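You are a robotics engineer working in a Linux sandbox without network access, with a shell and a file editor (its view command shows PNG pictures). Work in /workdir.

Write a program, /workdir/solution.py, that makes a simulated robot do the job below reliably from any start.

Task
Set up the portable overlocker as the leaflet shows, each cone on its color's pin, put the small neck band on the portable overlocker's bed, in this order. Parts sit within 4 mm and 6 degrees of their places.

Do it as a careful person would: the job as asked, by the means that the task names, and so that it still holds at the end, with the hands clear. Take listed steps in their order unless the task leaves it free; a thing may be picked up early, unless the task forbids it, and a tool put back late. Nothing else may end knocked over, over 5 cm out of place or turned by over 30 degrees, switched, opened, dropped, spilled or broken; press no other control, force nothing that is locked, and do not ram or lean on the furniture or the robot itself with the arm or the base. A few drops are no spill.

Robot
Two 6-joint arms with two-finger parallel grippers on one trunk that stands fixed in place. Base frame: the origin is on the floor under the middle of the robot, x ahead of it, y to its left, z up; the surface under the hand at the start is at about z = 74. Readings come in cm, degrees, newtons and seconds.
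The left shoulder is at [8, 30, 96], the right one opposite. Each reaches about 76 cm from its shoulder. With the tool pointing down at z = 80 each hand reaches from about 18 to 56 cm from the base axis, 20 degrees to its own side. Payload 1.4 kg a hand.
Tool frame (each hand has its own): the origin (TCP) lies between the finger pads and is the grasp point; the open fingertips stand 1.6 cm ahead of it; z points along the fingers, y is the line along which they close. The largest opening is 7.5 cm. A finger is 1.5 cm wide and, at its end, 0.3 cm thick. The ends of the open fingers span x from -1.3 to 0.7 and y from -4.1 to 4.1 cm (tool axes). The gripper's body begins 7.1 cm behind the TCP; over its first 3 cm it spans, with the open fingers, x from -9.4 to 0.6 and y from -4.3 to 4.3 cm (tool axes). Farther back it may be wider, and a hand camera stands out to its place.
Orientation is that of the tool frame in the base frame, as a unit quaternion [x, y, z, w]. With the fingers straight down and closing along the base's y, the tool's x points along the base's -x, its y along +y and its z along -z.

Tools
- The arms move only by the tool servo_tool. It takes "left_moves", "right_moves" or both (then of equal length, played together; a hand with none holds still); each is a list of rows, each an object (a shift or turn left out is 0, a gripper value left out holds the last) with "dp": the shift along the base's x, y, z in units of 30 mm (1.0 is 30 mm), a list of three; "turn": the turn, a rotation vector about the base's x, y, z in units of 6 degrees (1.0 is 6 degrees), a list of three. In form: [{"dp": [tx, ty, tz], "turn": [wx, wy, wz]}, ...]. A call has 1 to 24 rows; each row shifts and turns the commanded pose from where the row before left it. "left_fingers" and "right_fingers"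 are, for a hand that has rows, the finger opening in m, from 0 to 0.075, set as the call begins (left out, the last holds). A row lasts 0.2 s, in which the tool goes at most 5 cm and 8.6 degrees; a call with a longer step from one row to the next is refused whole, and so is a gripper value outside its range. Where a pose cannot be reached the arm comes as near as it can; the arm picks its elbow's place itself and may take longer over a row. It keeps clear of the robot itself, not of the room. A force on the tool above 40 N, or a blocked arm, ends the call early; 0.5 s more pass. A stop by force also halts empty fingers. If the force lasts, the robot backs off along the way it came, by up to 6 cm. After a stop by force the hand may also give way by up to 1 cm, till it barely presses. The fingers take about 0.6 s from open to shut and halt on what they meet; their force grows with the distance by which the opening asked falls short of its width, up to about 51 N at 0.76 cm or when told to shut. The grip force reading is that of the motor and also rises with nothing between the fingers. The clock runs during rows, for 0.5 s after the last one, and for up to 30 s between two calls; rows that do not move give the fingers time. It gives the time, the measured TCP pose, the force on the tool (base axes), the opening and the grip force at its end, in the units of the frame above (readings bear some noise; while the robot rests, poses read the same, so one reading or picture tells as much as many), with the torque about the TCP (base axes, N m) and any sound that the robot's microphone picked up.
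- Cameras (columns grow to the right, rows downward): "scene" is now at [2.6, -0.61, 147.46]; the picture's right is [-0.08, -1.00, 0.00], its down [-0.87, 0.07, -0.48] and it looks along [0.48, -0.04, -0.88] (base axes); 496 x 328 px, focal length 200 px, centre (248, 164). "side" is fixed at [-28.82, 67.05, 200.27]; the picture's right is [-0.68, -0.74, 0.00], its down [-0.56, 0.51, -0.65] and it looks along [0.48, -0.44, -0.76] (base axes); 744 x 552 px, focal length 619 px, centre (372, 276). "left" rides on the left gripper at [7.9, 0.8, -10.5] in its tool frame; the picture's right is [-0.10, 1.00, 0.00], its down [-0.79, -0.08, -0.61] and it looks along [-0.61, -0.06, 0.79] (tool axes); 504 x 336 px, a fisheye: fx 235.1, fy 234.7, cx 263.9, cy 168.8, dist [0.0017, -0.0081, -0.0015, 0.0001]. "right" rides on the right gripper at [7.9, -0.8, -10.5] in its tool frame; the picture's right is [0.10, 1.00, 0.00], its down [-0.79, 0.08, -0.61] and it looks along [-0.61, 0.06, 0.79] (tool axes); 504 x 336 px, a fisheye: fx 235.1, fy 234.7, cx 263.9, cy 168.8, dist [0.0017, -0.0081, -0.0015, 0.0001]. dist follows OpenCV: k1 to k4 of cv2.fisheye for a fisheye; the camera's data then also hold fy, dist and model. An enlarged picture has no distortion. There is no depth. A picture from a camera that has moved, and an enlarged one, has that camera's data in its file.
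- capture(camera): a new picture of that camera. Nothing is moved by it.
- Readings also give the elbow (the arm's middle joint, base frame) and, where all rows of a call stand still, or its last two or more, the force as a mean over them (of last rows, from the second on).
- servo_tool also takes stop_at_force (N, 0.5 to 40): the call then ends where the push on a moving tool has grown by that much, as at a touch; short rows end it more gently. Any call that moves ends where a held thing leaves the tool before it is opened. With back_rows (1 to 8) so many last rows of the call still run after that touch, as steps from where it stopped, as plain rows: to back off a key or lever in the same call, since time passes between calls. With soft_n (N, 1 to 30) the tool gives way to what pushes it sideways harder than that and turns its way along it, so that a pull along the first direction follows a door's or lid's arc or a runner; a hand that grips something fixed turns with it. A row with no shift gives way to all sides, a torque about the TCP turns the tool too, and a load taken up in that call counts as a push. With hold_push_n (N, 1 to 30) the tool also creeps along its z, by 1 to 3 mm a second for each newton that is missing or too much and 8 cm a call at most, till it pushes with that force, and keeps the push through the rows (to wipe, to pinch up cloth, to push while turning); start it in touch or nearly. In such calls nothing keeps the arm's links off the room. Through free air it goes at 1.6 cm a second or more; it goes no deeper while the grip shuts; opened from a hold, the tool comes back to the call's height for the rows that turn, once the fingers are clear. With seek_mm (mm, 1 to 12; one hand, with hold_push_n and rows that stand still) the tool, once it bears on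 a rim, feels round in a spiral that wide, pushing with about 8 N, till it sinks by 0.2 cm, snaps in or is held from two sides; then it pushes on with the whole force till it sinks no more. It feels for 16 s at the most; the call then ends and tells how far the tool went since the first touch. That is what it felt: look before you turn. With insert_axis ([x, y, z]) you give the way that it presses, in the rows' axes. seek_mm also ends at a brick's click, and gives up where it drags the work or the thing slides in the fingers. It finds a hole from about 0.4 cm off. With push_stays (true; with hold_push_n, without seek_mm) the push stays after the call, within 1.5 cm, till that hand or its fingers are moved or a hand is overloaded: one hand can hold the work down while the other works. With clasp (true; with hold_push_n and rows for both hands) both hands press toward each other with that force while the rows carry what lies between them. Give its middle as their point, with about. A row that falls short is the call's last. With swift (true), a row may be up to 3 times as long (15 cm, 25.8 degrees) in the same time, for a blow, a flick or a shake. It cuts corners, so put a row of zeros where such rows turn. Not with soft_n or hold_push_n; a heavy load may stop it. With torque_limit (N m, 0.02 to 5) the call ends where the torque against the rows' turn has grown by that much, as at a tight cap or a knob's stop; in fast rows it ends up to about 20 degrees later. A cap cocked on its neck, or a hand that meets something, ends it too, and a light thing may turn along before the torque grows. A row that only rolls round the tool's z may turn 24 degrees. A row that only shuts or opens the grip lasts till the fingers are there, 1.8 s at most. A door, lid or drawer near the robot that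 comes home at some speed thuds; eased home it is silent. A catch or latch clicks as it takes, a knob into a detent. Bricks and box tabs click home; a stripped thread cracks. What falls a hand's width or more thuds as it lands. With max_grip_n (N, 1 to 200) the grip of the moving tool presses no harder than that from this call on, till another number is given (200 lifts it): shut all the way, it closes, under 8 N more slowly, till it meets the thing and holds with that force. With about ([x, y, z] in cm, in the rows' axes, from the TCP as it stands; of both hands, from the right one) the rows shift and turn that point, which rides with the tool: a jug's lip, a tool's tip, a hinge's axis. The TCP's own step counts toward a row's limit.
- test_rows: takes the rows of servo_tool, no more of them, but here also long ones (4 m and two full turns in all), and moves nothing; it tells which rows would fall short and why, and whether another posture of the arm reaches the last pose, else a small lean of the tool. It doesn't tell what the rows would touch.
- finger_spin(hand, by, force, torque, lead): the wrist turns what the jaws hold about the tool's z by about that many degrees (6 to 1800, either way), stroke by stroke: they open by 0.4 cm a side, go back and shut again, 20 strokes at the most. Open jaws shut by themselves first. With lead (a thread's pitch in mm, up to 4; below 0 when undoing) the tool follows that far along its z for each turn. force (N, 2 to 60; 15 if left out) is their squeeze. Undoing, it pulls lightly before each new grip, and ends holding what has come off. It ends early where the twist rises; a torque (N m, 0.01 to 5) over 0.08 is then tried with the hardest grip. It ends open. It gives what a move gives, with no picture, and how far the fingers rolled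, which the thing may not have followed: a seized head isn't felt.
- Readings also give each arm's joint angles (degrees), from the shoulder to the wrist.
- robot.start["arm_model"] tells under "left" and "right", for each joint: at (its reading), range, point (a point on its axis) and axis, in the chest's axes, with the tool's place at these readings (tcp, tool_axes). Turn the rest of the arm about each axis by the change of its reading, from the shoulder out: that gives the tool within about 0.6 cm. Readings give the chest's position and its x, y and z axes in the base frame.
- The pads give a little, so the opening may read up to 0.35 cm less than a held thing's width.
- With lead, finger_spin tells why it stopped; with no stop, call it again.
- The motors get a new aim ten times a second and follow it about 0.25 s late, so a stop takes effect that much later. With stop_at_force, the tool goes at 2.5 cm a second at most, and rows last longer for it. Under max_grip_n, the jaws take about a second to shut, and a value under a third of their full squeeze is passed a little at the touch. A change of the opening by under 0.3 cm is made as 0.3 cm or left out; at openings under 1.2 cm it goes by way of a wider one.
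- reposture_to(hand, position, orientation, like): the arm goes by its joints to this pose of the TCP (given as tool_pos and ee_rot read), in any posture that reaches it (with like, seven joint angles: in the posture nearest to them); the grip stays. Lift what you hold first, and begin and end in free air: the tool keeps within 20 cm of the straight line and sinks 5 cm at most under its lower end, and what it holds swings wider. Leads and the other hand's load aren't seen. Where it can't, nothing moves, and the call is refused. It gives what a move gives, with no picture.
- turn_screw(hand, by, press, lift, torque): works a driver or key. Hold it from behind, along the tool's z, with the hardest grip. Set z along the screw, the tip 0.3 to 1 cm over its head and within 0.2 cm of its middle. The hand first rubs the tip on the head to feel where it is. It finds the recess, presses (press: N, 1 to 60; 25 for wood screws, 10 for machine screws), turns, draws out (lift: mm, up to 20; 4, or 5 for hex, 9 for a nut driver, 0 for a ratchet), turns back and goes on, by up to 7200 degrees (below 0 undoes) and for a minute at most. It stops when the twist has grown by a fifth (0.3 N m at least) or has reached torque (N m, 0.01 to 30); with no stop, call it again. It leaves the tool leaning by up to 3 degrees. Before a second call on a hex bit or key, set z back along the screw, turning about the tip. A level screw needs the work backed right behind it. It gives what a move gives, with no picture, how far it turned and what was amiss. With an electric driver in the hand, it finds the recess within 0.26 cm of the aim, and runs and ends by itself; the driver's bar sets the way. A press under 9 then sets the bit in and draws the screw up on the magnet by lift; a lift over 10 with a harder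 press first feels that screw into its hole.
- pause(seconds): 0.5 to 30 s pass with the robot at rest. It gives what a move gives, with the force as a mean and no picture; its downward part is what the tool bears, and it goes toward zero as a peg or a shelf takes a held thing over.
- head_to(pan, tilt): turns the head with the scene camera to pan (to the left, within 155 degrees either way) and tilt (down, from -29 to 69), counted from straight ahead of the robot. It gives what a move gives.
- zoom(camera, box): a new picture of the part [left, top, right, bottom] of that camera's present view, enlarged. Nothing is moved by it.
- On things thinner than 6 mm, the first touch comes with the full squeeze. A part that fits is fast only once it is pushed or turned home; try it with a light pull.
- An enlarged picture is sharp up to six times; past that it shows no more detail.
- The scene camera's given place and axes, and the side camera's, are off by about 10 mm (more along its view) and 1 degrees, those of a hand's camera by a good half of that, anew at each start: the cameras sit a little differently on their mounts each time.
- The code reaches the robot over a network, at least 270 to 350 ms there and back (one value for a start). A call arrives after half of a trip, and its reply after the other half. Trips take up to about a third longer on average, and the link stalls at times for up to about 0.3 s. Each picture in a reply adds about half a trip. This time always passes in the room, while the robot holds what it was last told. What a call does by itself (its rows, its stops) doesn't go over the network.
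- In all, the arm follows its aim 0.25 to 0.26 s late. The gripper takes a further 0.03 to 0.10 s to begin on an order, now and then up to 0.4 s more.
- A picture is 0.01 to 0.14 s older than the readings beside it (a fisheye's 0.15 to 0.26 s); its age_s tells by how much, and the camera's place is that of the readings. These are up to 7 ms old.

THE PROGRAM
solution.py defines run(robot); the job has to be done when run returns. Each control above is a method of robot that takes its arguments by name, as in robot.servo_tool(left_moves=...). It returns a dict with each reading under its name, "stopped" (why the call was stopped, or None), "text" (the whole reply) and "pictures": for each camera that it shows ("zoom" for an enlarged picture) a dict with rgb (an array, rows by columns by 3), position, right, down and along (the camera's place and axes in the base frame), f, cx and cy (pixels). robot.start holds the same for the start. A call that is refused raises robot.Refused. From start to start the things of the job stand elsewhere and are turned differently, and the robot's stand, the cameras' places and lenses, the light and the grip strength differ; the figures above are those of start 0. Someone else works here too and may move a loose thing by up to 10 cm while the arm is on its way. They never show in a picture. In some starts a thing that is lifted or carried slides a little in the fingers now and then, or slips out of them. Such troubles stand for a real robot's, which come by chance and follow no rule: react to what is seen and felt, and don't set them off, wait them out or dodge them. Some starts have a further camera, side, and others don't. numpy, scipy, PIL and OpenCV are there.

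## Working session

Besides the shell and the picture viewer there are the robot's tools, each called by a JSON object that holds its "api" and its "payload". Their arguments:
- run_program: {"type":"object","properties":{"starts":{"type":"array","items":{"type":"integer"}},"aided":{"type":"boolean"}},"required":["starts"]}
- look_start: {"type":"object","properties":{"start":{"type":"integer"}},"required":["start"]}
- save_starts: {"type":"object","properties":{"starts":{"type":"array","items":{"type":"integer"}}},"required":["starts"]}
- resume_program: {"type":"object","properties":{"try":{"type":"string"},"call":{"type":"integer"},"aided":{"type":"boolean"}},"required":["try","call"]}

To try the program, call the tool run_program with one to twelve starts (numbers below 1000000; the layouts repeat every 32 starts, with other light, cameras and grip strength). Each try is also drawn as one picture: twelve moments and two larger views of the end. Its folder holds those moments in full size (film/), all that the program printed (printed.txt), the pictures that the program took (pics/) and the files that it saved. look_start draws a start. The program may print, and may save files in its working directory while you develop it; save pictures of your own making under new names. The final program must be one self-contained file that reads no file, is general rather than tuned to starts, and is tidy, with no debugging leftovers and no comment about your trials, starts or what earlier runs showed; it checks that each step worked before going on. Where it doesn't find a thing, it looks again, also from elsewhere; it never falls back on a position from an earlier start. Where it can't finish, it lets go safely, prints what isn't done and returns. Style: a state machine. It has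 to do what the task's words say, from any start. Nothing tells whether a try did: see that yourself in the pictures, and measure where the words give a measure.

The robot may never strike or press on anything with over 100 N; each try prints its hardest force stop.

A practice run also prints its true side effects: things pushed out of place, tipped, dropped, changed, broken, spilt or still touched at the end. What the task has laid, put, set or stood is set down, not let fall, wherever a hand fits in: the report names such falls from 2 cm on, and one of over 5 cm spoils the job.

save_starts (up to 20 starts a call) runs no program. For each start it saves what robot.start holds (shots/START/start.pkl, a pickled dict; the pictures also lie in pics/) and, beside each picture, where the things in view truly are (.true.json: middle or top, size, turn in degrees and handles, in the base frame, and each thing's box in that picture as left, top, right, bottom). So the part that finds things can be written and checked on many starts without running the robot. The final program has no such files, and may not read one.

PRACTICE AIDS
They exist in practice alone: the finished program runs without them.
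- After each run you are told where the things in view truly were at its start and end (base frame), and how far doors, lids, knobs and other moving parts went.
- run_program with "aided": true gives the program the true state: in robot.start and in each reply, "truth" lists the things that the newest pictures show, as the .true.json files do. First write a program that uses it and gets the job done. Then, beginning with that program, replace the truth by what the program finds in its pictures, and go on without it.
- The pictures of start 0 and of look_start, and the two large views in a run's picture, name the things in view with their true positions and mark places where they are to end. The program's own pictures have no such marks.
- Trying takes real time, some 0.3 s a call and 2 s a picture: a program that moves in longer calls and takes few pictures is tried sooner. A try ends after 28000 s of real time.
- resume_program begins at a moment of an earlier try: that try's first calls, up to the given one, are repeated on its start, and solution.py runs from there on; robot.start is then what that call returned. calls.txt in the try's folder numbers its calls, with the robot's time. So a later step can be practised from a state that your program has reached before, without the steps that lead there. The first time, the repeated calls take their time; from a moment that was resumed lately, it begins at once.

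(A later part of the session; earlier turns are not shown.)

```bash
cd /workdir; cat src/k_skills.py; cat src/i_robot.py
```

```text
# --------------------------------------------------------------------------- the skills

RETRY_SHIFTS = 0.14 * np.array([0 * X, 0 * X, -X, Y, X, -Y, -2.2 * X, 2.2 * X])
Witness = Enum('Witness', 'HEAD HAND')  # who looks on from a second side: the scene camera or the other hand's


class Hands(Bench):
    """What the arms can do with the parts."""

    def find_close(self, part, arm, doubt, search):
        if self.refit(part, [self.hand_look(arm)], doubt, search) < (0.26 if part.kind.soft else 0.42):
            if not part.arm:
                self.doubt_place(part)
            raise Setback('the %s is not where it was' % part.name)

    def approach(self, part, arm, grasp, site):
        """Brings the open hand before the part and finds the part from there; tells if it lies as planned."""
        arm.fingers(grasp.opening, max_grip_n=200)
        self.go(arm, site.tool.shifted(site.way))
        before, tilt = part.pose, 7 if part.kind.round else 1.5
        self.find_close(part, arm, spread(0.3, 2) if part.seen_close else spread((0.6, 0.6, 0.4), (tilt, tilt, 3)), True)
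        as_planned = norm(part.middle - before(part.kind.middle)) < 1.2 and norm(before.twist_to(part.pose)[3:]) < 7
        as_planned, part.seen_close = as_planned or part.seen_close, True
        return as_planned

    def close_in(self, part, arm, hold, way, tight=False):
        """Brings the open hand by sight to its hold, a pose in the part's frame."""
        arm.exit = arm.tool
        if not arm.settle((part.pose @ hold).shifted(0.38 * way)):
            raise Setback('the hand did not get to the %s' % part.name)
        self.find_close(part, arm, spread(0.2, 1.5), False)
        tool = part.pose @ hold
        if part.kind.soft:
            tool = tool.shifted(0.6 * Z)
        elif tight:
            tool = self.straddle(arm, tool)
        if not arm.settle(tool):
            raise Setback('the hand met something at the %s' % part.name)

    @staticmethod
    def straddle(arm, tool):
        """Gets the fingers round a part that only just fits: one goes down first and pushes it under the gap."""
        tip = Pose((0, MAX_OPENING / 2, FINGER_TIP))
        for aside, height, roll in ((0.6, 2.4, 11), (0.6, 0.5, 11), (-0.3, 0.5, 11), (-0.6, 0.5, 0)):
            if arm.glide((tool @ tip @ Pose(aside * Y, spin(roll * X)) @ tip.inv()).shifted(height * Z), 0.6, stop_at_force=GUARD)['stopped']:
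                raise Setback('the %s hand met something' % arm.name)
        return tool @ Pose(-0.6 * Y)

    def grip(self, part, arm, grasp, hold):
        """Shuts the fingers on the part, which is then this arm's load; cloth is gathered along the table."""
        if part.kind.soft:
            arm.creep(2.5, 3)
            arm.send([STILL] * 5, 0, hold_push_n=3, insert_axis=[0, 0, -1], max_grip_n=part.kind.squeeze)
            part.pose = (arm.tool @ hold.inv()).shifted(0.5 * Z)
        else:
            arm.fingers(0, max_grip_n=part.kind.squeeze)
        if not grasp.holds(arm.opening):
            arm.fingers(grasp.opening)
            raise Setback('the grasp missed the %s' % part.name)
        centring = (hold.inv()(part.kind.middle) - arm.tool.local(part.middle))[1] * Y
        part.arm, part.grasp, part.grip, part.handled = arm, grasp, (arm.tool.inv() @ part.pose).shifted(centring), True
        part.ride()

    def release(self, part):
        part.arm.fingers(part.grasp.opening)
        part.arm = part.grasp = part.grip = None

    def lift(self, part, height):
        arm = part.arm
        stopped = arm.glide(arm.tool.shifted(height * Z), 0.8)['stopped']
        part.ride()
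        if stopped:
            self.release(part)
            raise Setback('the %s did not come up' % part.name)
        arm.exit = None

    def let_go(self, part, arm, way):
        """Opens the hand, if it still holds the part, and draws it back."""
        if part.arm:
            self.release(part)
        arm.exit = arm.tool.shifted(way)
        self.withdraw(arm)

    def withdraw(self, arm):
        """Takes the hand out of close quarters, if it is in any."""
        target, arm.exit = arm.exit, None
        stopped = target and arm.glide(target, 1.2)['stopped']
        if self.load(arm):
            self.load(arm).ride()
        if stopped:
            raise Setback('the %s hand met something as it drew back' % arm.name)

    def see_held(self, part, search=False, from_head=False):
        """Finds with the hand's own camera, and the scene camera if asked, how the part lies in it; cloth is only felt."""
        arm = part.arm
        if arm.opening < SHUT or part.kind.soft and not part.grasp.holds(arm.opening):
            raise Setback('the %s has slipped out' % part.name)
        pictures = [self.hand_look(arm)]
        if part.kind.soft:
            return
        if from_head:
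            pictures.append(self.head_look(part.middle))
        doubt = turned(spread((0.25, 0.08, 0.25), (1.5, 3, 1.5)), arm.tool.R)
        if self.refit(part, pictures, doubt, search, widen=True) < 0.38:
            raise Setback('the %s is not in the hand as it was' % part.name)

    def watcher(self, part, point):
        """A way to find the held part's foot near the point from two sides, with the other hand's camera."""
        arm, postures, places = self.rig.other(part.arm), [], []
        for _ in range(2):
            joints = self.viewpoint(arm, point + np.outer([0.3, 1.2, 2.2], Z), (14, 34), other_sides(point, places), part)
            if joints is not None:
                p, R = arm.true_poses(Posture(arm.side, joints))
                postures.append(joints)
                places.append(Pose(p[0], R[0])(arm.mount.p))
        if not postures:
            return lambda: self.see_held(part)

        def watch():
            pictures = []
            for joints in sorted(postures, key=lambda posture: travel(posture, arm.joints)):
                if travel(joints, arm.joints) > 1.5:
                    self.travel_to(arm, joints)
                picture = self.hand_look(arm)
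                pictures += [picture, arm.close_up(picture, point + 1.5 * Z, 60)]
            pictures += [self.head_look(point + 8 * Z), self.head_look(part.mark)]
            if self.refit(part, pictures, spread((0.45, 0.45, 0.2), 2.5)) < 0.3:
                raise Setback('the %s is not in the hand as it was' % part.name)

        return watch

    @staticmethod
    def tool_for(part, goal, near):
        """The tool pose, close to near in its turn, that puts the held part at the goal."""
        now = near.R @ part.grip.R
        if part.kind.round:
            R = spin_onto(now[:, 2], goal.R[:, 2]) @ now
        else:
            R = max(goal.R @ part.kind.symmetries, key=lambda option: np.trace(option.T @ now))
        return Pose(goal.p, R) @ part.grip.inv()

    def line_up(self, part, goal):
        """Takes the held part to the goal in short steps; as long as the joints keep sliding, they steer it finely."""
        arm, height = part.arm, part.pose.p[2] - goal.p[2]
        for left in np.linspace(height, 0, int(np.clip(height / 0.28, 1, 4)) + 1)[1:]:
            miss = (part.pose.p - goal.p) * (X + Y)
            target = goal.shifted(left * Z + unit(miss) * min(0.4 * norm(miss), 0.08))
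            tool = self.tool_for(part, target, arm.tool)
            if norm(arm.tool.twist_to(tool)[3:]) > 15:
                raise Setback('the %s has turned in the hand' % part.name)
            stopped = arm.glide(tool, stop_at_force=GUARD)['stopped']
            part.ride()
            if stopped or norm(part.pose.p - target.p) > 1.5:
                raise Setback('the %s did not get over its place' % part.name)

    def lower(self, part, goal, push, least):
        """Lowers the held part till it rests or is at the least height over the goal; tells its height."""
        arm = part.arm
        arm.exit = arm.exit or arm.tool
        arm.creep(part.pose.p[2] - goal.p[2] - least, push)
        part.ride()
        return part.pose.p[2] - goal.p[2]

    def put_down(self, part, goal):
        """Lowers the held part onto a level top."""
        self.line_up(part, goal.shifted(2 * Z))
        if self.lower(part, goal, 3, -2.5) > 1.7:
            raise Setback('the %s meets something on its way down' % part.name)

    def insert(self, part, step, goal):
        """Lines the held part up over its guide and lowers it to its seat; where it meets the rim, it tries again."""
        arm, mouth = part.arm, goal.shifted(step.mouth * Z)
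        if step.witness is Witness.HAND:
            look = self.watcher(part, mouth.p)
        else:
            look = partial(self.see_held, part, from_head=step.witness is Witness.HEAD)
        sight_line = upright(0 * Z, heading(part.pose.p - arm.tool(arm.mount.p)))
        for attempt, shift in enumerate(sight_line(RETRY_SHIFTS)):
            if attempt or step.witness:
                look()
            for _ in range(3):
                self.line_up(part, mouth.shifted(shift + 1.2 * Z))
                look()
                if norm((part.pose.p - mouth.p - shift)[:2]) < 0.4 and part.pose.tilt < 2.5:
                    break
            self.line_up(part, mouth.shifted(shift + 0.3 * Z))
            height = self.lower(part, goal, 3, step.mouth - 2)
            for push in (6, 11):
                if step.drop + 0.3 < height < step.mouth - 0.9:
                    height = self.lower(part, goal, push, -0.6)
            if height < max(step.drop + 0.42, min(step.mouth - 1.5, 1.8)):
                return
            self.lift(part, step.drop + step.rise - height)
        raise Setback('the %s does not go in' % part.name)

    def drop_in(self, part, goal):
        """Opens the hand over the seat; a part that stays up on its guide is gripped again before it can topple."""
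        arm, grasp = part.arm, part.grasp
        self.release(part)
        part.pose = Pose((part.pose.p + goal.p) / 2, part.pose.R)
        quality = self.refit(part, [self.hand_look(arm), self.head_look(part.middle)], spread((0.3, 0.3, 0.7), (3, 3, 1)))
        if quality > 0.5 and part.pose.p[2] > goal.p[2] + 0.8:
            self.grip(part, arm, grasp, part.pose.inv() @ arm.tool)
            raise Setback('the %s has not dropped into its seat' % part.name)

    def check_seat(self, part, arm, goal):
        """Whether the part is seen to sit at the goal; in doubt it is looked at again from elsewhere."""
        picture, seen = self.hand_look(arm), False
        for width in (1, 2, 4):
            if picture:
                doubt = width ** 2 * spread((0.25, 0.25, 0.4), 2)
                seen = self.refit(part, [picture, self.head_look(part.mark)], doubt) > 0.52
            if seen and part.sits_at(goal):
                return True
            picture = width < 4 and self.look_at(part.pose(part.kind.skin[:12]), (20, 36), without=part)
        if not seen:
            part.lose()
        return False

    def check_cloth(self, part, arm):
        """Whether the cloth lies on the bed, where it makes a patch of its size that is darker than the white top."""
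        self.park(arm)
        x, y = np.meshgrid(np.arange(-15.5, -4.4, 0.25), np.arange(-26, -7.9, 0.25))
        points = self.machine.pose(np.dstack([x, y, 0 * x + BED_TOP + 0.2]))
        picture = self.head_look(points.mean((0, 1)))
        shade = Picture.sample(picture.value, picture.project(points))
        area = (shade < 0.86 * np.percentile(shade, 90)).sum() * 0.25 ** 2
        if area < 0.68 * np.prod(np.ptp(part.kind.skin, axis=0)[:2]):
            part.lose()
        return part.pose is not None


# --------------------------------------------------------------------------- driving the robot

STILL = {'dp': [0, 0, 0]}
MAX_ROWS = 24
GUARD = 25  # N; a force that the joints' friction does not feign
CREEP = 0.04  # cm a row for each newton of push
PANORAMA_SCALE = 3


class Setback(Exception):
    """A step did not work as planned."""


def row_of(twist):
    return {'dp': [float(v) / 3 for v in twist[:3]], 'turn': [float(v) / 6 for v in twist[3:]]}


def exposed_like(whole, tile):
    """The pixels of an enlarged picture, made as bright as they are in the whole one."""
    rgb, scale = np.asarray(tile['rgb'], np.float32), tile['f'] / whole.f[0]
    warp = np.c_[scale * np.eye(2), np.array([tile['cx'], tile['cy']]) - 0.5 - scale * whole.c]
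    model = cv2.warpAffine(whole.image, warp, rgb.shape[1::-1], borderMode=cv2.BORDER_REPLICATE)
    wanted, present = (cv2.GaussianBlur(image.mean(2), (0, 0), 25) + 1 for image in (model, rgb))
    return np.clip(rgb * (wanted / present)[..., None], 0, 255).astype(np.uint8)


class Arm(Reach):
    """An arm with its gripper and camera."""

    def __init__(self, rig, name, side):
        super().__init__(side)
        self.rig, self.name, self.joints = rig, name, None
        self.note(rig.robot.start)
        self.mount = self.given_mount = self.reading.inv() @ Picture(rig.robot.start['pictures'][name]).given
        self.white, self.calibrated = None, False
        self.exit = None  # the pose to which the hand draws back from close quarters

    def note(self, reply):
        """Takes over the readings; what was learnt of the last posture fades as the arm leaves it."""
        turn = Rotation.from_quat(reply[self.name + '_ee_rot']).as_matrix()
        self.reading = Pose(reply[self.name + '_tool_pos'], turn)
        self.opening, self.force = reply[self.name + '_opening'], np.array(reply[self.name + '_force'])
        before, self.joints = self.joints, joints_for(self.side, self.reading.p, self.reading.R)[0][0]
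        if before is not None and norm(self.joints - before) > 0.15:
            fading = np.ones(len(self.errors))
            fading[-6:] = 0.97 * np.exp(-norm(self.joints - before) / 30)
            self.errors = self.errors * fading
            self.doubt = self.doubt * np.outer(fading, fading) + np.diag(1 - fading ** 2)

    @property
    def modes(self):
        return Posture(self.side, self.joints).error_modes()[0]

    @property
    def tool(self):
        return self.reading.moved(self.modes @ self.errors)

    def bodies(self):
        """The hand, and the links with the camera, where they are now."""
        centres, radii = self.balls(self.joints, self.opening)
        chosen = np.r_[:len(LINK_RADII), -5:0]
        return [Body(hand_shapes(round(self.opening, 1)), self.tool), Body([Balls(centres[0, chosen], radii[chosen])])]

    def send(self, rows, opening=None, **options):
        if opening is not None:
            options[self.name + '_fingers'] = float(np.clip(opening, 0, MAX_OPENING)) / 100
        return self.rig.call('servo_tool', **{self.name + '_moves': rows}, **options)

    def fingers(self, opening, **options):
        return self.send([STILL] * 3, opening, **options)

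    def follow(self, path, speed):
        """Runs along joint waypoints at about speed cm a row, slower at ends and bends; tells if the hand arrived."""
        fine = np.vstack([a + np.outer(np.arange(50) / 50, b - a) for a, b in zip(path, path[1:])] + [path[-1]])
        posture = Posture(self.side, fine)
        turns = np.linalg.norm(spin_of(posture.R[1:] @ posture.R[:-1].transpose(0, 2, 1)), axis=1)
        shifts, bending = np.linalg.norm(np.diff(posture.p, axis=0), axis=1), np.abs(np.diff(fine[:, :3], axis=0)).max(1)
        steps = np.max([shifts, turns / 2, bending / 1.8], axis=0) / speed
        done = np.cumsum(steps) - steps / 2
        legs = np.diff(posture.p[::50], axis=0)
        bends = [done[50 * k] for k in range(1, len(legs)) if angle_between(legs[k - 1], legs[k]) > 40]
        steps = steps / np.clip(np.sqrt(np.abs(done[:, None] - [0, *bends, steps.sum()]).min(1) / 1.5), 0.35, 1)
        clock = np.r_[0, np.cumsum(steps)]
        ticks = np.linspace(0, clock[-1], int(clock[-1]) + 2)[1:]
        posture = Posture(self.side, np.array([np.interp(ticks, clock, column) for column in fine.T]).T)
        poses = [Pose(p, R) for p, R in zip(posture.p, posture.R)]
        for batch in np.array_split(np.arange(len(poses)), -(-len(poses) // MAX_ROWS)):
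            stops = [self.reading] + [poses[k] for k in batch]
            reply = self.send([row_of(a.twist_to(b)) for a, b in zip(stops, stops[1:])])
            miss = self.reading.twist_to(stops[-1])
            if reply['stopped'] or norm(miss[:3]) > 1.5 or norm(miss[3:]) > 4:
                return False
        return True

    def posture_for(self, target):
        """The joint readings at which the true tool is at the target."""
        joints, room = self.joints_to(target.p[None], target.R[None])
        if room[0] < -2:
            raise Setback('out of reach of the %s arm' % self.name)
        return joints[0]

    def twist_to(self, target):
        """The change of the reading that brings the true tool to the target."""
        posture = Posture(self.side, self.posture_for(target))
        return self.reading.twist_to(Pose(posture.p[0], posture.R[0]))

    def glide(self, target, speed=1.5, **options):
        """Goes straight to the target at speed cm a row."""
        twist = self.twist_to(target)
        count = min(int(max(norm(twist[:3]), norm(twist[3:]) / 2.5) / speed) + 1, MAX_ROWS)
        return self.send([row_of(twist / count)] * count, **options)

    def settle(self, target):
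        """Glides to the target, and again while the hand lies off; tells if it got there."""
        for _ in range(3):
            if self.glide(target, stop_at_force=GUARD)['stopped']:
                return False
            if norm(self.tool.p - target.p) < 0.2:
                break
        return norm(self.tool.p - target.p) < 0.7

    def creep(self, depth, push):
        """Sinks till the hand bears on something with this push, or by about depth."""
        floor, sunk = self.tool.p[2] - depth, np.inf
        while sunk > 0.1 and self.tool.p[2] > floor:
            before = self.tool.p[2]
            count = int(np.clip((before - floor) / (CREEP * push), 6, MAX_ROWS))
            self.send([STILL] * count, hold_push_n=push, insert_axis=[0, 0, -1])
            sunk = before - self.tool.p[2]

    def picture(self):
        """A picture of the hand's camera, taken when the arm has come to rest."""
        place = self.reading(self.given_mount.p)
        for _ in range(4):
            picture = Picture(self.rig.call('capture', camera=self.name)['pictures'][self.name], self.white)
            if norm(picture.given.p - place) < 0.08:
                break
            place = picture.given.p
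            self.rig.call('pause', seconds=0.5)
        picture.blockers = [self.bodies()[0], *self.rig.other(self).bodies()]
        self.place(picture)
        return picture

    def close_up(self, picture, point, half):
        """An enlargement round a point of the picture that was just taken."""
        centre = np.clip(picture.project(point), half, np.array(picture.free.shape[::-1]) - half)
        enlarged = Picture(self.rig.enlarged(self.name, centre - half, 2 * half), picture.white)
        enlarged.blockers = list(picture.blockers)
        self.place(enlarged)
        return enlarged

    def place(self, picture):
        """Gives a picture that was taken in the present posture its true place."""
        picture.pose = (picture.given @ self.given_mount.inv()).moved(self.modes @ self.errors) @ self.mount
        picture.blockers[0] = self.bodies()[0]

    def find_mount(self, picture):
        """Finds from the fingers' outline where the camera truly sits; tells how well that fitted."""
        picture.pose, blockers, picture.blockers = self.given_mount, picture.blockers, []
        fit = fit_pose(Body(finger_edges(self.opening)), [picture], spread(0.55, 0.4), pivot=self.given_mount.p)
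        picture.blockers = blockers
        return fit.quality, fit.pose.inv() @ self.given_mount

    def learn(self, picture, landmark, others):
        """Corrects the error modes by how a body of known place lies in the hand's picture; a poor fit widens the doubt."""
        modes, tool, best, needed = self.modes, self.tool, None, 0.3
        for doubt in (self.doubt, self.doubt + 0.08 * np.eye(len(self.doubt))):
            span = modes @ doubt @ modes.T
            unsure = np.trace(span[:3, :3]) > 0.15 or np.trace(span[3:, 3:]) > 0.8
            fit = fit_pose(landmark, [picture], span, others, tool.p, search=unsure)
            if fit.quality > needed and fit.agreed > (35 if unsure else 25):
                best = fit, doubt, span
            if fit.quality > 0.6:
                break
            needed = max(fit.quality + 0.1, 0.35)
        if not best:
            return 0.0
        fit, doubt, span = best
        link = doubt @ modes.T
        self.errors = self.errors + link @ np.linalg.solve(span, tool.twist_to(landmark.pose @ fit.pose.inv() @ tool))
        self.doubt = doubt - link @ fit.information @ np.linalg.solve(np.eye(6) + span @ fit.information, link.T)
        self.place(picture)
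        return fit.quality


class Rig:
    """The robot's arms and its scene camera."""

    def __init__(self, robot):
        self.robot = robot
        self.arms = [Arm(self, 'left', 1), Arm(self, 'right', -1)]
        self.askew = Pose()  # the scene camera's true pose in its given one
        self.view = None  # its last whole picture

    def other(self, arm):
        return self.arms[arm is self.arms[0]]

    def call(self, control, **arguments):
        reply = getattr(self.robot, control)(**arguments)
        if 'left_tool_pos' in reply:
            for arm in self.arms:
                arm.note(reply)
        return reply

    def enlarged(self, camera, corner, size):
        return self.call('zoom', camera=camera, box=[float(v) for v in np.r_[corner, corner + size]])['pictures']['zoom']

    def place(self, picture):
        """Gives a picture of the scene camera its true place, and the arms that stand in its way."""
        picture.pose = picture.given @ self.askew
        picture.blockers = [body for arm in self.arms for body in arm.bodies()]
        return picture

    def close_up(self, point):
        """The scene camera's sharpest picture round a point."""
        size = np.array(self.view.free.shape[::-1])
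        corner = np.clip(self.view.project(point) - size / 12, 0, size * 5 / 6)
        return self.place(Picture(self.enlarged('scene', corner, size / 6)))

    def panorama(self, points):
        """One sharp picture of the scene camera that holds these points, put together from enlarged ones."""
        whole = self.view = self.place(Picture(self.call('capture', camera='scene')['pictures']['scene']))
        pixels, size = whole.project(points), np.array(whole.free.shape[::-1])
        low, high = np.clip(pixels.min(0), 0, size), np.clip(pixels.max(0), 0, size)
        tile = size / PANORAMA_SCALE
        counts = np.clip(np.ceil((high - low) / tile - 0.1), 1, PANORAMA_SCALE).astype(int)
        corner = np.clip((low + high - counts * tile) / 2, 0, size - counts * tile)
        tiles = [[self.enlarged('scene', corner + tile * (column, row), tile) for column in range(counts[0])]
                 for row in range(counts[1])]
        rgb = np.vstack([np.hstack([exposed_like(whole, t) for t in row]) for row in tiles])
        return self.place(Picture({**tiles[0][0], 'rgb': rgb}))
```

```bash
cd /workdir; cat src/f_parts.py; cat src/g_plan.py
```

```text
# --------------------------------------------------------------------------- how each thing is taken

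SHUT = 0.12  # fingers closer than this hold nothing
BOX_FALLS = (90 * X, 180 * X, 90 * Y)  # on its side, on its top, on its end


class Grasp:
    """A tool pose in a part's frame; the fingers meet it at width and come with gap to spare on each side.

    Its cost counts always, its sway only when the part is seated with it.
    """

    def __init__(self, spot, R, width, cost, gap=1.0, finger_point=(-0.1, 0, 1.1), sway=0.0):
        self.pose = Pose(spot - R @ finger_point, R)
        self.width, self.cost, self.sway = width, cost, sway
        self.opening = min(width + 2 * gap, MAX_OPENING)

    def holds(self, opening):
        return max(self.width - 0.8, SHUT) < opening < self.width + 0.8

    def at(self, pose):
        """The same grasp as it truly came about."""
        other = copy(self)
        other.pose = pose
        return other


class Kind:
    """What all parts of one sort have in common.

    It is known by the shape that shows most of its colour; falls are the turns by which it may lie otherwise than upright.
    A part with a stand cannot stand upright without it; one that is let go with its lean falls upright.
    A holed one has nothing but two holes in its underside to tell that from its top.
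    """

    def __init__(self, shapes, turns, grasps, lift, squeeze, showy=0, falls=(), lean=None, stand=None, soft=False, holed=False):
        self.body, self.grasps, self.lift, self.squeeze = Body(shapes), grasps, lift, squeeze
        self.round, self.boxy, self.stand, self.soft, self.holed = turns > 2, falls is BOX_FALLS, stand, soft, holed
        self.symmetries = about(2, np.arange(turns) * 360 / turns)
        low, high = self.body.bounds()
        self.middle, self.skin = (low + high) / 2, skin_points(self.body)
        self.showy, self.colour = shapes[showy], shapes[showy].colour.replace('pale', 'white')
        self.mark = (self.showy.low + self.showy.high) / 2
        self.rests = [self.touching(turn) for turn in (0 * X, *falls)]
        self.leans = [self.touching(lean * X)] if lean else []

    def touching(self, turn):
        """The pose in which the part, so turned, touches the level zero."""
        R = spin(turn)
        return Pose(-min(self.skin @ R[2]) * Z, R)

    def settled(self, pose):
        """How the part lies after it is let go on the table in this pose."""
        foot = min(pose(self.skin), key=lambda point: point[2])
        return Pose(foot, spin_onto(pose.R[:, 2], Z)) @ Pose(-foot) @ pose if 10 < pose.tilt < 60 else pose

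    def unspun(self, covariance, pose):
        """The covariance of a pose without the turn that does not show on a round part."""
        flat = turned(np.diag([1, 1, 1, 1, 1, 0.01 if self.round else 1]), pose.R)
        return flat @ covariance @ flat

    def rolled(self, pose, angle):
        """The pose turned about the part's long middle line."""
        return pose @ Pose(self.middle, spin(angle * X)) @ Pose(-self.middle)

    def turnings(self, rest, step):
        """The distinct orientations of a rest, in steps about the vertical."""
        period = 360 if 1 < rest.tilt < 179 else step if self.round else 180
        return about(2, np.arange(0, period, step)) @ rest.R


def skin_points(body):
    """Points spread over the body's edges and sides."""
    eyes = 500 * np.array([X, Y, X + Y, X - Y, Z + 0.01 * X])
    points = np.vstack([s.outline(eye)[:, :3] for s in body.shapes if s.weight for eye in eyes])
    chosen, room = [], np.full(len(points), np.inf)
    while room.max() > 1.1:
        chosen.append(points[room.argmax()])
        room = np.minimum(room, np.linalg.norm(points - chosen[-1], axis=1))
    return np.array(chosen)


def lean_cost(tilt, best):
    return ((tilt - best) / 60) ** 2


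def fallen_box_grasps(x, width, height):
    """Across a box that lies on its side, and one that lies on its top."""
    side, top = (90, (x, 1.3 - width / 2, height / 2), height), (180, (0, 0, 2.3), width)
    return [Grasp(spot, spin(turn * X) @ aimed(yaw, tilt), span, 1.5 + lean_cost(tilt, 0) / 2, 0.9, (-0.2, 0, FINGER_TIP))
            for yaw, turn, spot, span in ((0, *side), (180, *side), (0, *top)) for tilt in range(-50, 51, 10)]


def holder_kind():
    grasps = [Grasp(1.75 * Z, aimed(0, tilt), 3.3, lean_cost(tilt, 15), 0.9) for tilt in range(-90, 91, 10)]
    grasps += [Grasp(0.15 * Z, aimed(0, tilt), 4.75, 2.0, 0.9) for tilt in range(130, 231, 20)]
    return Kind(holder_shapes(), 36, grasps, 3.0, 15, 1, falls=(110.6 * X, 180 * X), lean=38)


def cone_kind(colour):
    grasps = [Grasp(height * Z, aimed(0, tilt), width, lean_cost(tilt, 25) + cost, 0.9)
              for height, width, cost in ((7.6, 4.5, 0), (5.2, 4.95, 0.5)) for tilt in range(-80, 91, 10)]
    grasps += [Grasp(height * Z, aimed(0, sign * tilt), width, 1.5 + tilt / 100, 0.9)
               for height, width in ((5.2, 4.95), (3.4, 5.3)) for tilt in range(100, 151, 10) for sign in (1, -1)]
    return Kind(cone_shapes(colour), 36, grasps, 3.0, 20, falls=(95.5 * X,))


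def extension_kind():
    grasps = [Grasp((x, 0, 6.2), aimed(0, tilt), 5.5, lean_cost(tilt, 10) + abs(x) / 2, 0.9,
                    (0.6 if tilt >= 0 else -0.45, 0, FINGER_TIP))
              for x in (0, -2) for tilt in range(-40, 51, 10)]
    grasps += [Grasp((-6, 0, 3.65), aimed(0, tilt), 5.5, 1.5, 0.9) for tilt in range(60, 121, 15)]
    return Kind(extension_shapes(), 2, grasps + fallen_box_grasps(0, 5.5, 7.3), 3.0, 45, falls=BOX_FALLS, lean=25, holed=True)


def catcher_kind():
    grasps = [Grasp((x, y, 2.8), aimed(0, tilt), 0.25, lean_cost(tilt, 15) + abs(x) / 6, 0.7)
              for x in (0, -1.5, -3) for y in (-2.12, 2.12) for tilt in range(-40, 61, 10)]
    grasps += [Grasp((x, y, 2.9), aimed(90, tilt), 0.25, lean_cost(tilt, 15) + 0.8 + abs(y) / 2, 0.7)
               for x in (-5.37, 5.37) for y in (0, -0.5) for tilt in range(-40, 51, 5)]
    return Kind(catcher_shapes(), 2, grasps + fallen_box_grasps(-5.0, 4.5, 4.0), 3.0, 30, falls=BOX_FALLS, lean=30)


def tree_kind():
    grasps = [Grasp((x, 0, 27.9), aimed(0, tilt), 1.4, lean_cost(tilt, 30) + abs(x) / 3, 1.1, (-0.3, 0, 0.8), 4.0)
              for x in (0, -2.6) for tilt in range(-40, 81, 10)]
    grasps += [Grasp(height * Z, aimed(yaw, tilt), width, lean_cost(tilt, 70) + cost, 1.0, (-0.4, 0, depth))
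               for height, width, depth, cost in ((15.0, 1.45, 0.3, 0), (11.0, 0.9, 0.7, 0.5))
               for yaw in range(0, 180, 10) for tilt in (55, 62, 69, 76, 83, 90)]
    return Kind(tree_shapes(), 2, grasps, 5.5, 45, 5, falls=(90 * X,), stand=block_shapes())


def band_kind():
    grasps = [Grasp(0.5 * Z, aimed(0, tilt), 0.6, lean_cost(tilt, 0), 3.4, (0.6 if tilt >= 0 else -0.45, 0, FINGER_TIP))
              for tilt in range(-30, 41, 10)]
    return Kind(band_shapes(), 2, grasps, 6.0, 45, soft=True)


# --------------------------------------------------------------------------- planning

FAR = 3.0  # clearance beyond this counts for nothing


class Reach:
    """One arm's geometry: its true tool pose is its reading plus error modes whose sizes are learnt on the way."""

    def __init__(self, side):
        self.side = side
        count = Posture(side, np.zeros(6)).error_modes().shape[-1]
        self.errors, self.doubt = np.r_[USUAL_SAG, np.zeros(count - 2)], np.eye(count)

    def true_poses(self, posture):
        twists = posture.error_modes() @ self.errors
        return posture.p + twists[:, :3], spins(twists[:, 3:]) @ posture.R

    def joints_to(self, p, R):
        """The joint readings at which the tool truly has these poses, and their room to their limits."""
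        joints, room = joints_for(self.side, p, R)
        for _ in range(2):
            twists = Posture(self.side, joints).error_modes() @ self.errors
            joints, room = joints_for(self.side, p - twists[:, :3], spins(-twists[:, 3:]) @ R)
        return joints, room

    def balls(self, joints, opening, load=None):
        """Centres and radii of the links, the hand and the points of its load, for each row of joints."""
        posture = Posture(self.side, joints)
        p, R = self.true_poses(posture)
        hand = hand_balls(self.side, round(opening, 1))
        if load is not None:
            hand = np.vstack([hand, np.c_[load, np.zeros(len(load))]])
        centres = p[:, None] + hand[:, :3] @ R.transpose(0, 2, 1)
        return np.concatenate([posture.link_balls(), centres], 1), np.r_[LINK_RADII, hand[:, 3]]

    def body(self, joints, opening):
        """The arm as an obstacle to the other one."""
        centres, radii = self.balls(joints, opening)
        chosen = radii > 0.35
        return Body([Balls(centres[0, chosen], radii[chosen] + 1.0)])

    def clearance(self, joints, opening, obstacles, load=None, part=None):
        """The least gap to the obstacles and the arm's own foot; a part may lie closer, between the fingers."""
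        centres, radii = self.balls(joints, opening, load)
        posture = Posture(self.side, joints)
        points, sizes = centres.reshape(-1, 3), np.tile(radii, len(centres))
        distances = sizes + FAR
        for body in obstacles:
            body.limit(points, distances)
        if part is not None:
            own = sizes + FAR
            part.limit(points, own)
            distances = np.minimum(distances, own + np.where(sizes < 0.7, 0.5, 0))
        gaps = (distances - sizes).reshape(len(centres), -1).min(1)
        foot = np.tile(arm_base(self.side), (len(centres), 1, 1))
        own = np.concatenate([foot, foot - 7 * Z, centres[:, :3]], 1)
        hand = np.arange(len(radii)) >= len(LINK_RADII) - 4
        apart = np.linalg.norm(centres[:, hand, None] - own[:, None], axis=-1) - radii[hand, None] - 6.0
        radius = ((posture.wrist - arm_base(self.side)) * posture.outward).sum(1)
        return np.min([gaps, apart.min((1, 2)), radius - 9], axis=0)


class Site:
    """A tool pose at a part, with the way by which the open hand comes or leaves."""

    def __init__(self, tool, way, cost):
        self.tool, self.way, self.cost = tool, way, cost


APPROACH = 7.0


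def best_site(reach, kind, grasp, pose, rise, obstacles):
    """The best way to have the grasp on a part at this pose, such that it can rise by so much in the hand."""
    frames = pose.R @ kind.symmetries
    p, R = pose.p + frames @ grasp.pose.p, frames @ grasp.pose.R
    if joints_for(reach.side, p, R)[1].max() < -8:
        return None
    joints, room = reach.joints_to(p, R)
    raised, raised_room = reach.joints_to(p + rise * Z, R)
    room = np.minimum(room, raised_room)
    keep = np.flatnonzero(room > 1)
    if not len(keep):
        return None
    part = kind.body.at(pose)
    gap = reach.clearance(joints[keep], grasp.opening, obstacles, part=part)
    keep, gap = keep[gap > 0.1], gap[gap > 0.1]
    if not len(keep):
        return None
    p, R, joints, raised, room = p[keep], R[keep], joints[keep], raised[keep], room[keep]
    for share in (0.3, 0.65, 1.0):
        gap = np.minimum(gap, reach.clearance(joints + share * (raised - joints), grasp.width, obstacles) - 0.2 * share)
    best = None
    for way in (-R[:, :, 2], unit(Z - R[:, :, 2]), np.tile(Z, (len(p), 1))):
        away, away_room = reach.joints_to(p + APPROACH * way, R)
        least = gap
        for share in (0.15, 0.35, 0.65, 1.0):
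            along = reach.joints_to(p + share * APPROACH * way, R)[0]
            least = np.minimum(least, reach.clearance(along, grasp.opening, obstacles, part=part) - 0.3 * share)
        slack = np.minimum(room, away_room)
        cost = (3 * ramp(least, 1.3, 0.1) ** 2 + 0.3 * ramp(least, FAR, 0) + 2 * ramp(slack, 14, 1) ** 2
                + 0.6 * (joints[:, 4] / 80) ** 2 + 0.3 * (joints[:, 5] / 110) ** 2)
        cost[(least < 0.1) | (slack < 1)] = np.inf
        k = cost.argmin()
        if cost[k] < (best.cost if best else np.inf):
            best = Site(Pose(p[k], R[k]), APPROACH * way[k], cost[k])
    return best


class Hold:
    """An arm's grasp on a part at one site; without a site the part is in the hand already."""

    def __init__(self, arm, grasp, site, cost):
        self.arm, self.grasp, self.site, self.cost = arm, grasp, site, cost

    def body(self):
        """The arm as it stands at the site."""
        joints = self.arm.joints_to(self.site.tool.p[None], self.site.tool.R[None])[0]
        return self.arm.body(joints, self.grasp.opening)


class Leg:
    """What is done in one grasp: the part is taken by the pick and brought to the target, at the place.

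    The target is its seat, a spot on the table, or a pose in the air where the taker takes it over.
    """

    def __init__(self, pick, target, place, cost, final=False, taker=None):
        self.arm, self.grasp, self.pick = pick.arm, pick.grasp, pick.site
        self.target, self.place, self.cost, self.final, self.taker = target, place, cost, final, taker


class Planner:
    """Plans how a part gets from where it is to its seat, over which it needs room to rise."""

    def __init__(self, arms, kind, start, goal, rise, obstacles, held=None):
        self.arms, self.kind, self.obstacles, self.held = arms, kind, obstacles, held
        self.start, self.goal, self.rise = start, goal, rise
        self.options = [(arm, grasp) for grasp in sorted(kind.grasps, key=lambda g: g.cost) for arm in arms]
        self.pick, self.place = lru_cache(None)(self.pick), lru_cache(None)(self.place)

    def hold(self, arm, grasp, pose, rise, cost, others=()):
        site = best_site(arm, self.kind, grasp, pose, rise, [*self.obstacles, *others])
        return site and Hold(arm, grasp, site, cost + site.cost)

    def pick(self, arm, grasp):
        return self.held or self.hold(arm, grasp, self.start, self.kind.lift, grasp.cost)

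    def place(self, arm, grasp):
        return self.hold(arm, grasp, self.goal, self.rise, grasp.sway)

    def direct(self):
        best = None
        for arm, grasp in [(self.held.arm, self.held.grasp)] if self.held else self.options:
            bound = best.cost if best else np.inf
            pick = grasp.cost + grasp.sway < bound and self.pick(arm, grasp)
            place = pick and pick.cost + grasp.sway < bound and self.place(arm, grasp)
            if place and pick.cost + place.cost < bound:
                best = Leg(pick, self.goal, place.site, pick.cost + place.cost, final=True)
        return best

    def few(self, find, extra):
        """The cheapest few holds of each arm at each width, with grasps that differ."""
        chosen = []
        for hold in sorted(filter(None, (find(*option) for option in self.options)), key=lambda h: h.cost + extra(h)):
            own = [h.grasp.pose for h in chosen if h.arm is hold.arm and h.grasp.width == hold.grasp.width]
            if len(own) < 5 and all(norm(hold.grasp.pose.twist_to(pose) * [6, 6, 6, 1, 1, 1]) > 17 for pose in own):
                chosen.append(Hold(hold.arm, hold.grasp, hold.site, hold.cost + extra(hold)))
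        return chosen

    def cheapest(self, holds, pose, rise, bound, others=()):
        """The best of these holds that also serves at the pose, and how it does, if cheaper than bound."""
        best = None
        for hold in holds:
            there = hold.cost < bound and self.hold(hold.arm, hold.grasp, pose, rise, hold.cost, others)
            if there and there.cost < bound:
                best, bound = (hold, there), there.cost
        return best or (None, None)

    def detour(self, stops, aloft, bound):
        """The first leg of the best plan with a change of grasp at one of the stops, if cheaper than bound."""
        picks = [self.held] if self.held else self.few(self.pick, lambda hold: 0)
        places = self.few(self.place, lambda hold: hold.grasp.cost)
        best, rise = None, 0.0 if aloft else self.kind.lift
        for stop, taker in product(stops, self.arms):
            takes = [hold for hold in places if hold.arm is taker]
            gives = [hold for hold in picks if not (aloft and hold.arm is taker)]
            if not takes or not gives:
                continue
            pick, down = self.cheapest(gives, stop, rise, bound - takes[0].cost)
            up = down and self.cheapest(takes, self.kind.settled(stop), rise, bound - down.cost,
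                                        [down.body()] if aloft else [])[1]
            if up and aloft:
                down = self.hold(pick.arm, pick.grasp, stop, rise, pick.cost, [up.body()])
            if up and down and down.cost + up.cost < bound:
                bound = down.cost + up.cost
                best = Leg(pick, stop, down.site, bound + DETOUR_COST, taker=up if aloft else None)
        return best

    def plan(self, table_stops, air_stops):
        best = self.direct()
        for stops, aloft in ((table_stops, False), (air_stops, True)):
            if not best or best.cost > 3.5 + 4 * (not best.final):
                best = self.detour(stops, aloft, best.cost - DETOUR_COST if best else np.inf) or best
        return best


DETOUR_COST = 1.0
JOINT_TRAVEL = np.array([0.7, 0.7, 0.6, 0.4, 0.3, 0.2])  # roughly the hand's way in cm per degree
PATH_MARGIN = 2.0


def travel(a, b):
    return np.linalg.norm((a - b) * JOINT_TRAVEL, axis=-1)


class Course:
    """The search for joint waypoints from start to goal that keep clear of the obstacles and tip the hand little."""

    def __init__(self, reach, start, goal, opening, obstacles, load):
        self.side, self.ends, self.margin = reach.side, np.array([start, goal]), PATH_MARGIN
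        self.clearance = lambda joints: reach.clearance(joints, opening, obstacles, load)
        self.end_gaps, self.end_ups = self.clearance(self.ends), Posture(self.side, self.ends).R[:, 2]
        self.tipping = angle_between(*self.end_ups) + (110 if load is None else 60)

    def strays(self, joints):
        """Whether the hand is tipped far from how it is at the ends, or the arm needlessly stretched."""
        tipped = np.degrees(np.arccos(np.clip(Posture(self.side, joints).R[:, 2] @ self.end_ups.T, -1, 1))).sum(1)
        return (tipped > self.tipping) | (joints[:, 2] < min(self.ends[:, 2].min() - 8, 45))

    def free_share(self, a, b):
        """How much of the way from a to b is clear; near the ends less room has to do."""
        count = int(travel(a, b)) + 1
        joints = a + np.outer(np.arange(1, count + 1) / count, b - a)
        needed = (self.end_gaps + 0.12 * travel(joints[:, None], self.ends)).min(1) - 0.15
        blocked = (self.clearance(joints) < np.minimum(needed, self.margin)) | self.strays(joints)
        return blocked.argmax() / count if blocked.any() else 1.0

    def passable(self, a, b):
        return self.free_share(a, b) == 1

    def arches(self):
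        """Ways that go up, across and down, the shortest first."""
        ends, paths = Posture(self.side, self.ends), []
        for rise, back, level in product((4, 8, 13, 19, 26, 34), (0, 8), (0, 1)):
            heights = rise + level * (ends.p[:, 2].max() - ends.p[:, 2])
            shifts = np.outer(heights, Z) - back * ends.outward
            (low, low_room), (high, room) = (joints_for(self.side, ends.p + k * shifts, ends.R) for k in (0.4, 1))
            if min(*low_room, *room) > 3:
                paths.append(np.array([self.ends[0], low[0], high[0], high[1], low[1], self.ends[1]]))
        return sorted(paths, key=lambda path: travel(path[1:], path[:-1]).sum())

    def landmarks(self, generator, count):
        """Random postures round the straight way, mostly over it and nearer to the robot."""
        way = Posture(self.side, self.ends[0] + generator.uniform(0, 1, (count, 1)) * (self.ends[1] - self.ends[0]))
        p = way.p + generator.uniform([-25, -15, -4], [8, 15, 30], (count, 3))
        R = spins(generator.normal(0, [10, 10, 35], (count, 3))) @ way.R
        joints, room = joints_for(self.side, p, R)
        return joints[(room > 4) & ~self.strays(joints)]

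    def grown(self, generator, tries):
        """A way where two random trees from the ends meet, or None."""
        trees = [[[end]] for end in self.ends]
        for turn, target in enumerate(self.landmarks(generator, 4 * tries)[:tries]):
            joined = []
            for tree in trees[::1 if turn % 2 else -1]:
                branch = tree[travel(np.array([path[-1] for path in tree]), target).argmin()]
                share = self.free_share(branch[-1], target)
                target = branch[-1] + (1 if share == 1 else 0.7 * share) * (target - branch[-1])
                if travel(branch[-1], target) < 1 and share < 1:
                    break
                tree.append(branch + [target])
                joined.append(share == 1)
            if joined[1:] == [True]:
                return trees[0][-1] + trees[1][-1][-2::-1]
        return None

    def shortened(self, path, generator, tries):
        path = list(path)
        for _ in range(tries):
            if len(path) > 2:
                i, j = np.sort(generator.choice(len(path) - 1, 2, replace=False))
                a, b = (path[k] + np.clip(generator.uniform(-0.5, 1.5), 0, 1) * (path[k + 1] - path[k]) for k in (i, j))
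                if self.passable(a, b):
                    path = path[:i + 1] + [a, b] + path[j + 1:]
                    path = path[:1] + [q for p, q in zip(path, path[1:]) if travel(p, q) > 1e-6]
        return path

    def find(self, generator, margin):
        self.margin = margin
        for path in [self.ends, *self.arches()]:
            if all(self.passable(path[k], path[k + 1]) for k in np.argsort(-travel(path[1:], path[:-1]))):
                return list(path)
        for self.margin in (1.4 * margin, 0.9 * margin, 0.5 * margin):
            path = self.grown(generator, 700)
            if path is not None:
                return self.shortened(path, generator, 40)
        return None
```

```bash
cd /workdir; ls runs | tail -20; ls runs/042_start1 | head -20; cat dev/sm; cat dev/lg; wc -l dev/dbg.py
```

```text
036_start61
036_start62
036_start63
037_start3
037_start7
038_start22
038_start28
038_start3
038_start7
039_start22
040_start17
040_start22
040_start28
040_start7
041_start7
042_start1
042_start14
042_start3
042_start6
042_start9
calls.txt
film
film.png
fits.pkl
log.txt
o0016_survey.jpg
o0019_cal.jpg
o0023_cal.jpg
o0025_cal.jpg
o0029_cal.jpg
o0031_cal.jpg
o0035_cal.jpg
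o0041_cal.jpg
o0043_cal.jpg
o0047_cal.jpg
o0051_cal.jpg
o0055_cal.jpg
o0057_cal.jpg
o0061_extension0.jpg
o0063_extension0.jpg
#!/bin/bash
# summary of runs: sm 030
for d in /workdir/runs/$1*/; do echo "## $(basename $d) $(tail -2 $d/printed.txt | tr '\n' ' ' | cut -c1-150)"; grep -E "SETBACK|left the tool|REFUSED|SOUND| via |yield" $d/log.txt | sed 's/  */ /g; s/; the commanded.*//; s/|[0-9]*|[0-9]*\]/]/' | cut -c1-130 | head -${2:-12}; done
#!/bin/bash
# usage: lg RUN [grep -v patterns...]
f=$(ls -d /workdir/runs/$1*/ | head -1)log.txt; shift
a=(); for p in "$@"; do a+=(-e "$p"); done
grep -v -e STOPPED -e '== [AGC]' -e '== SEAT' "${a[@]}" $f | sed 's/true tilt/T/; s/cone holder/holder/; s/  */ /g; s/\[ /[/g' | cut -c1-135
136 dev/dbg.py
```

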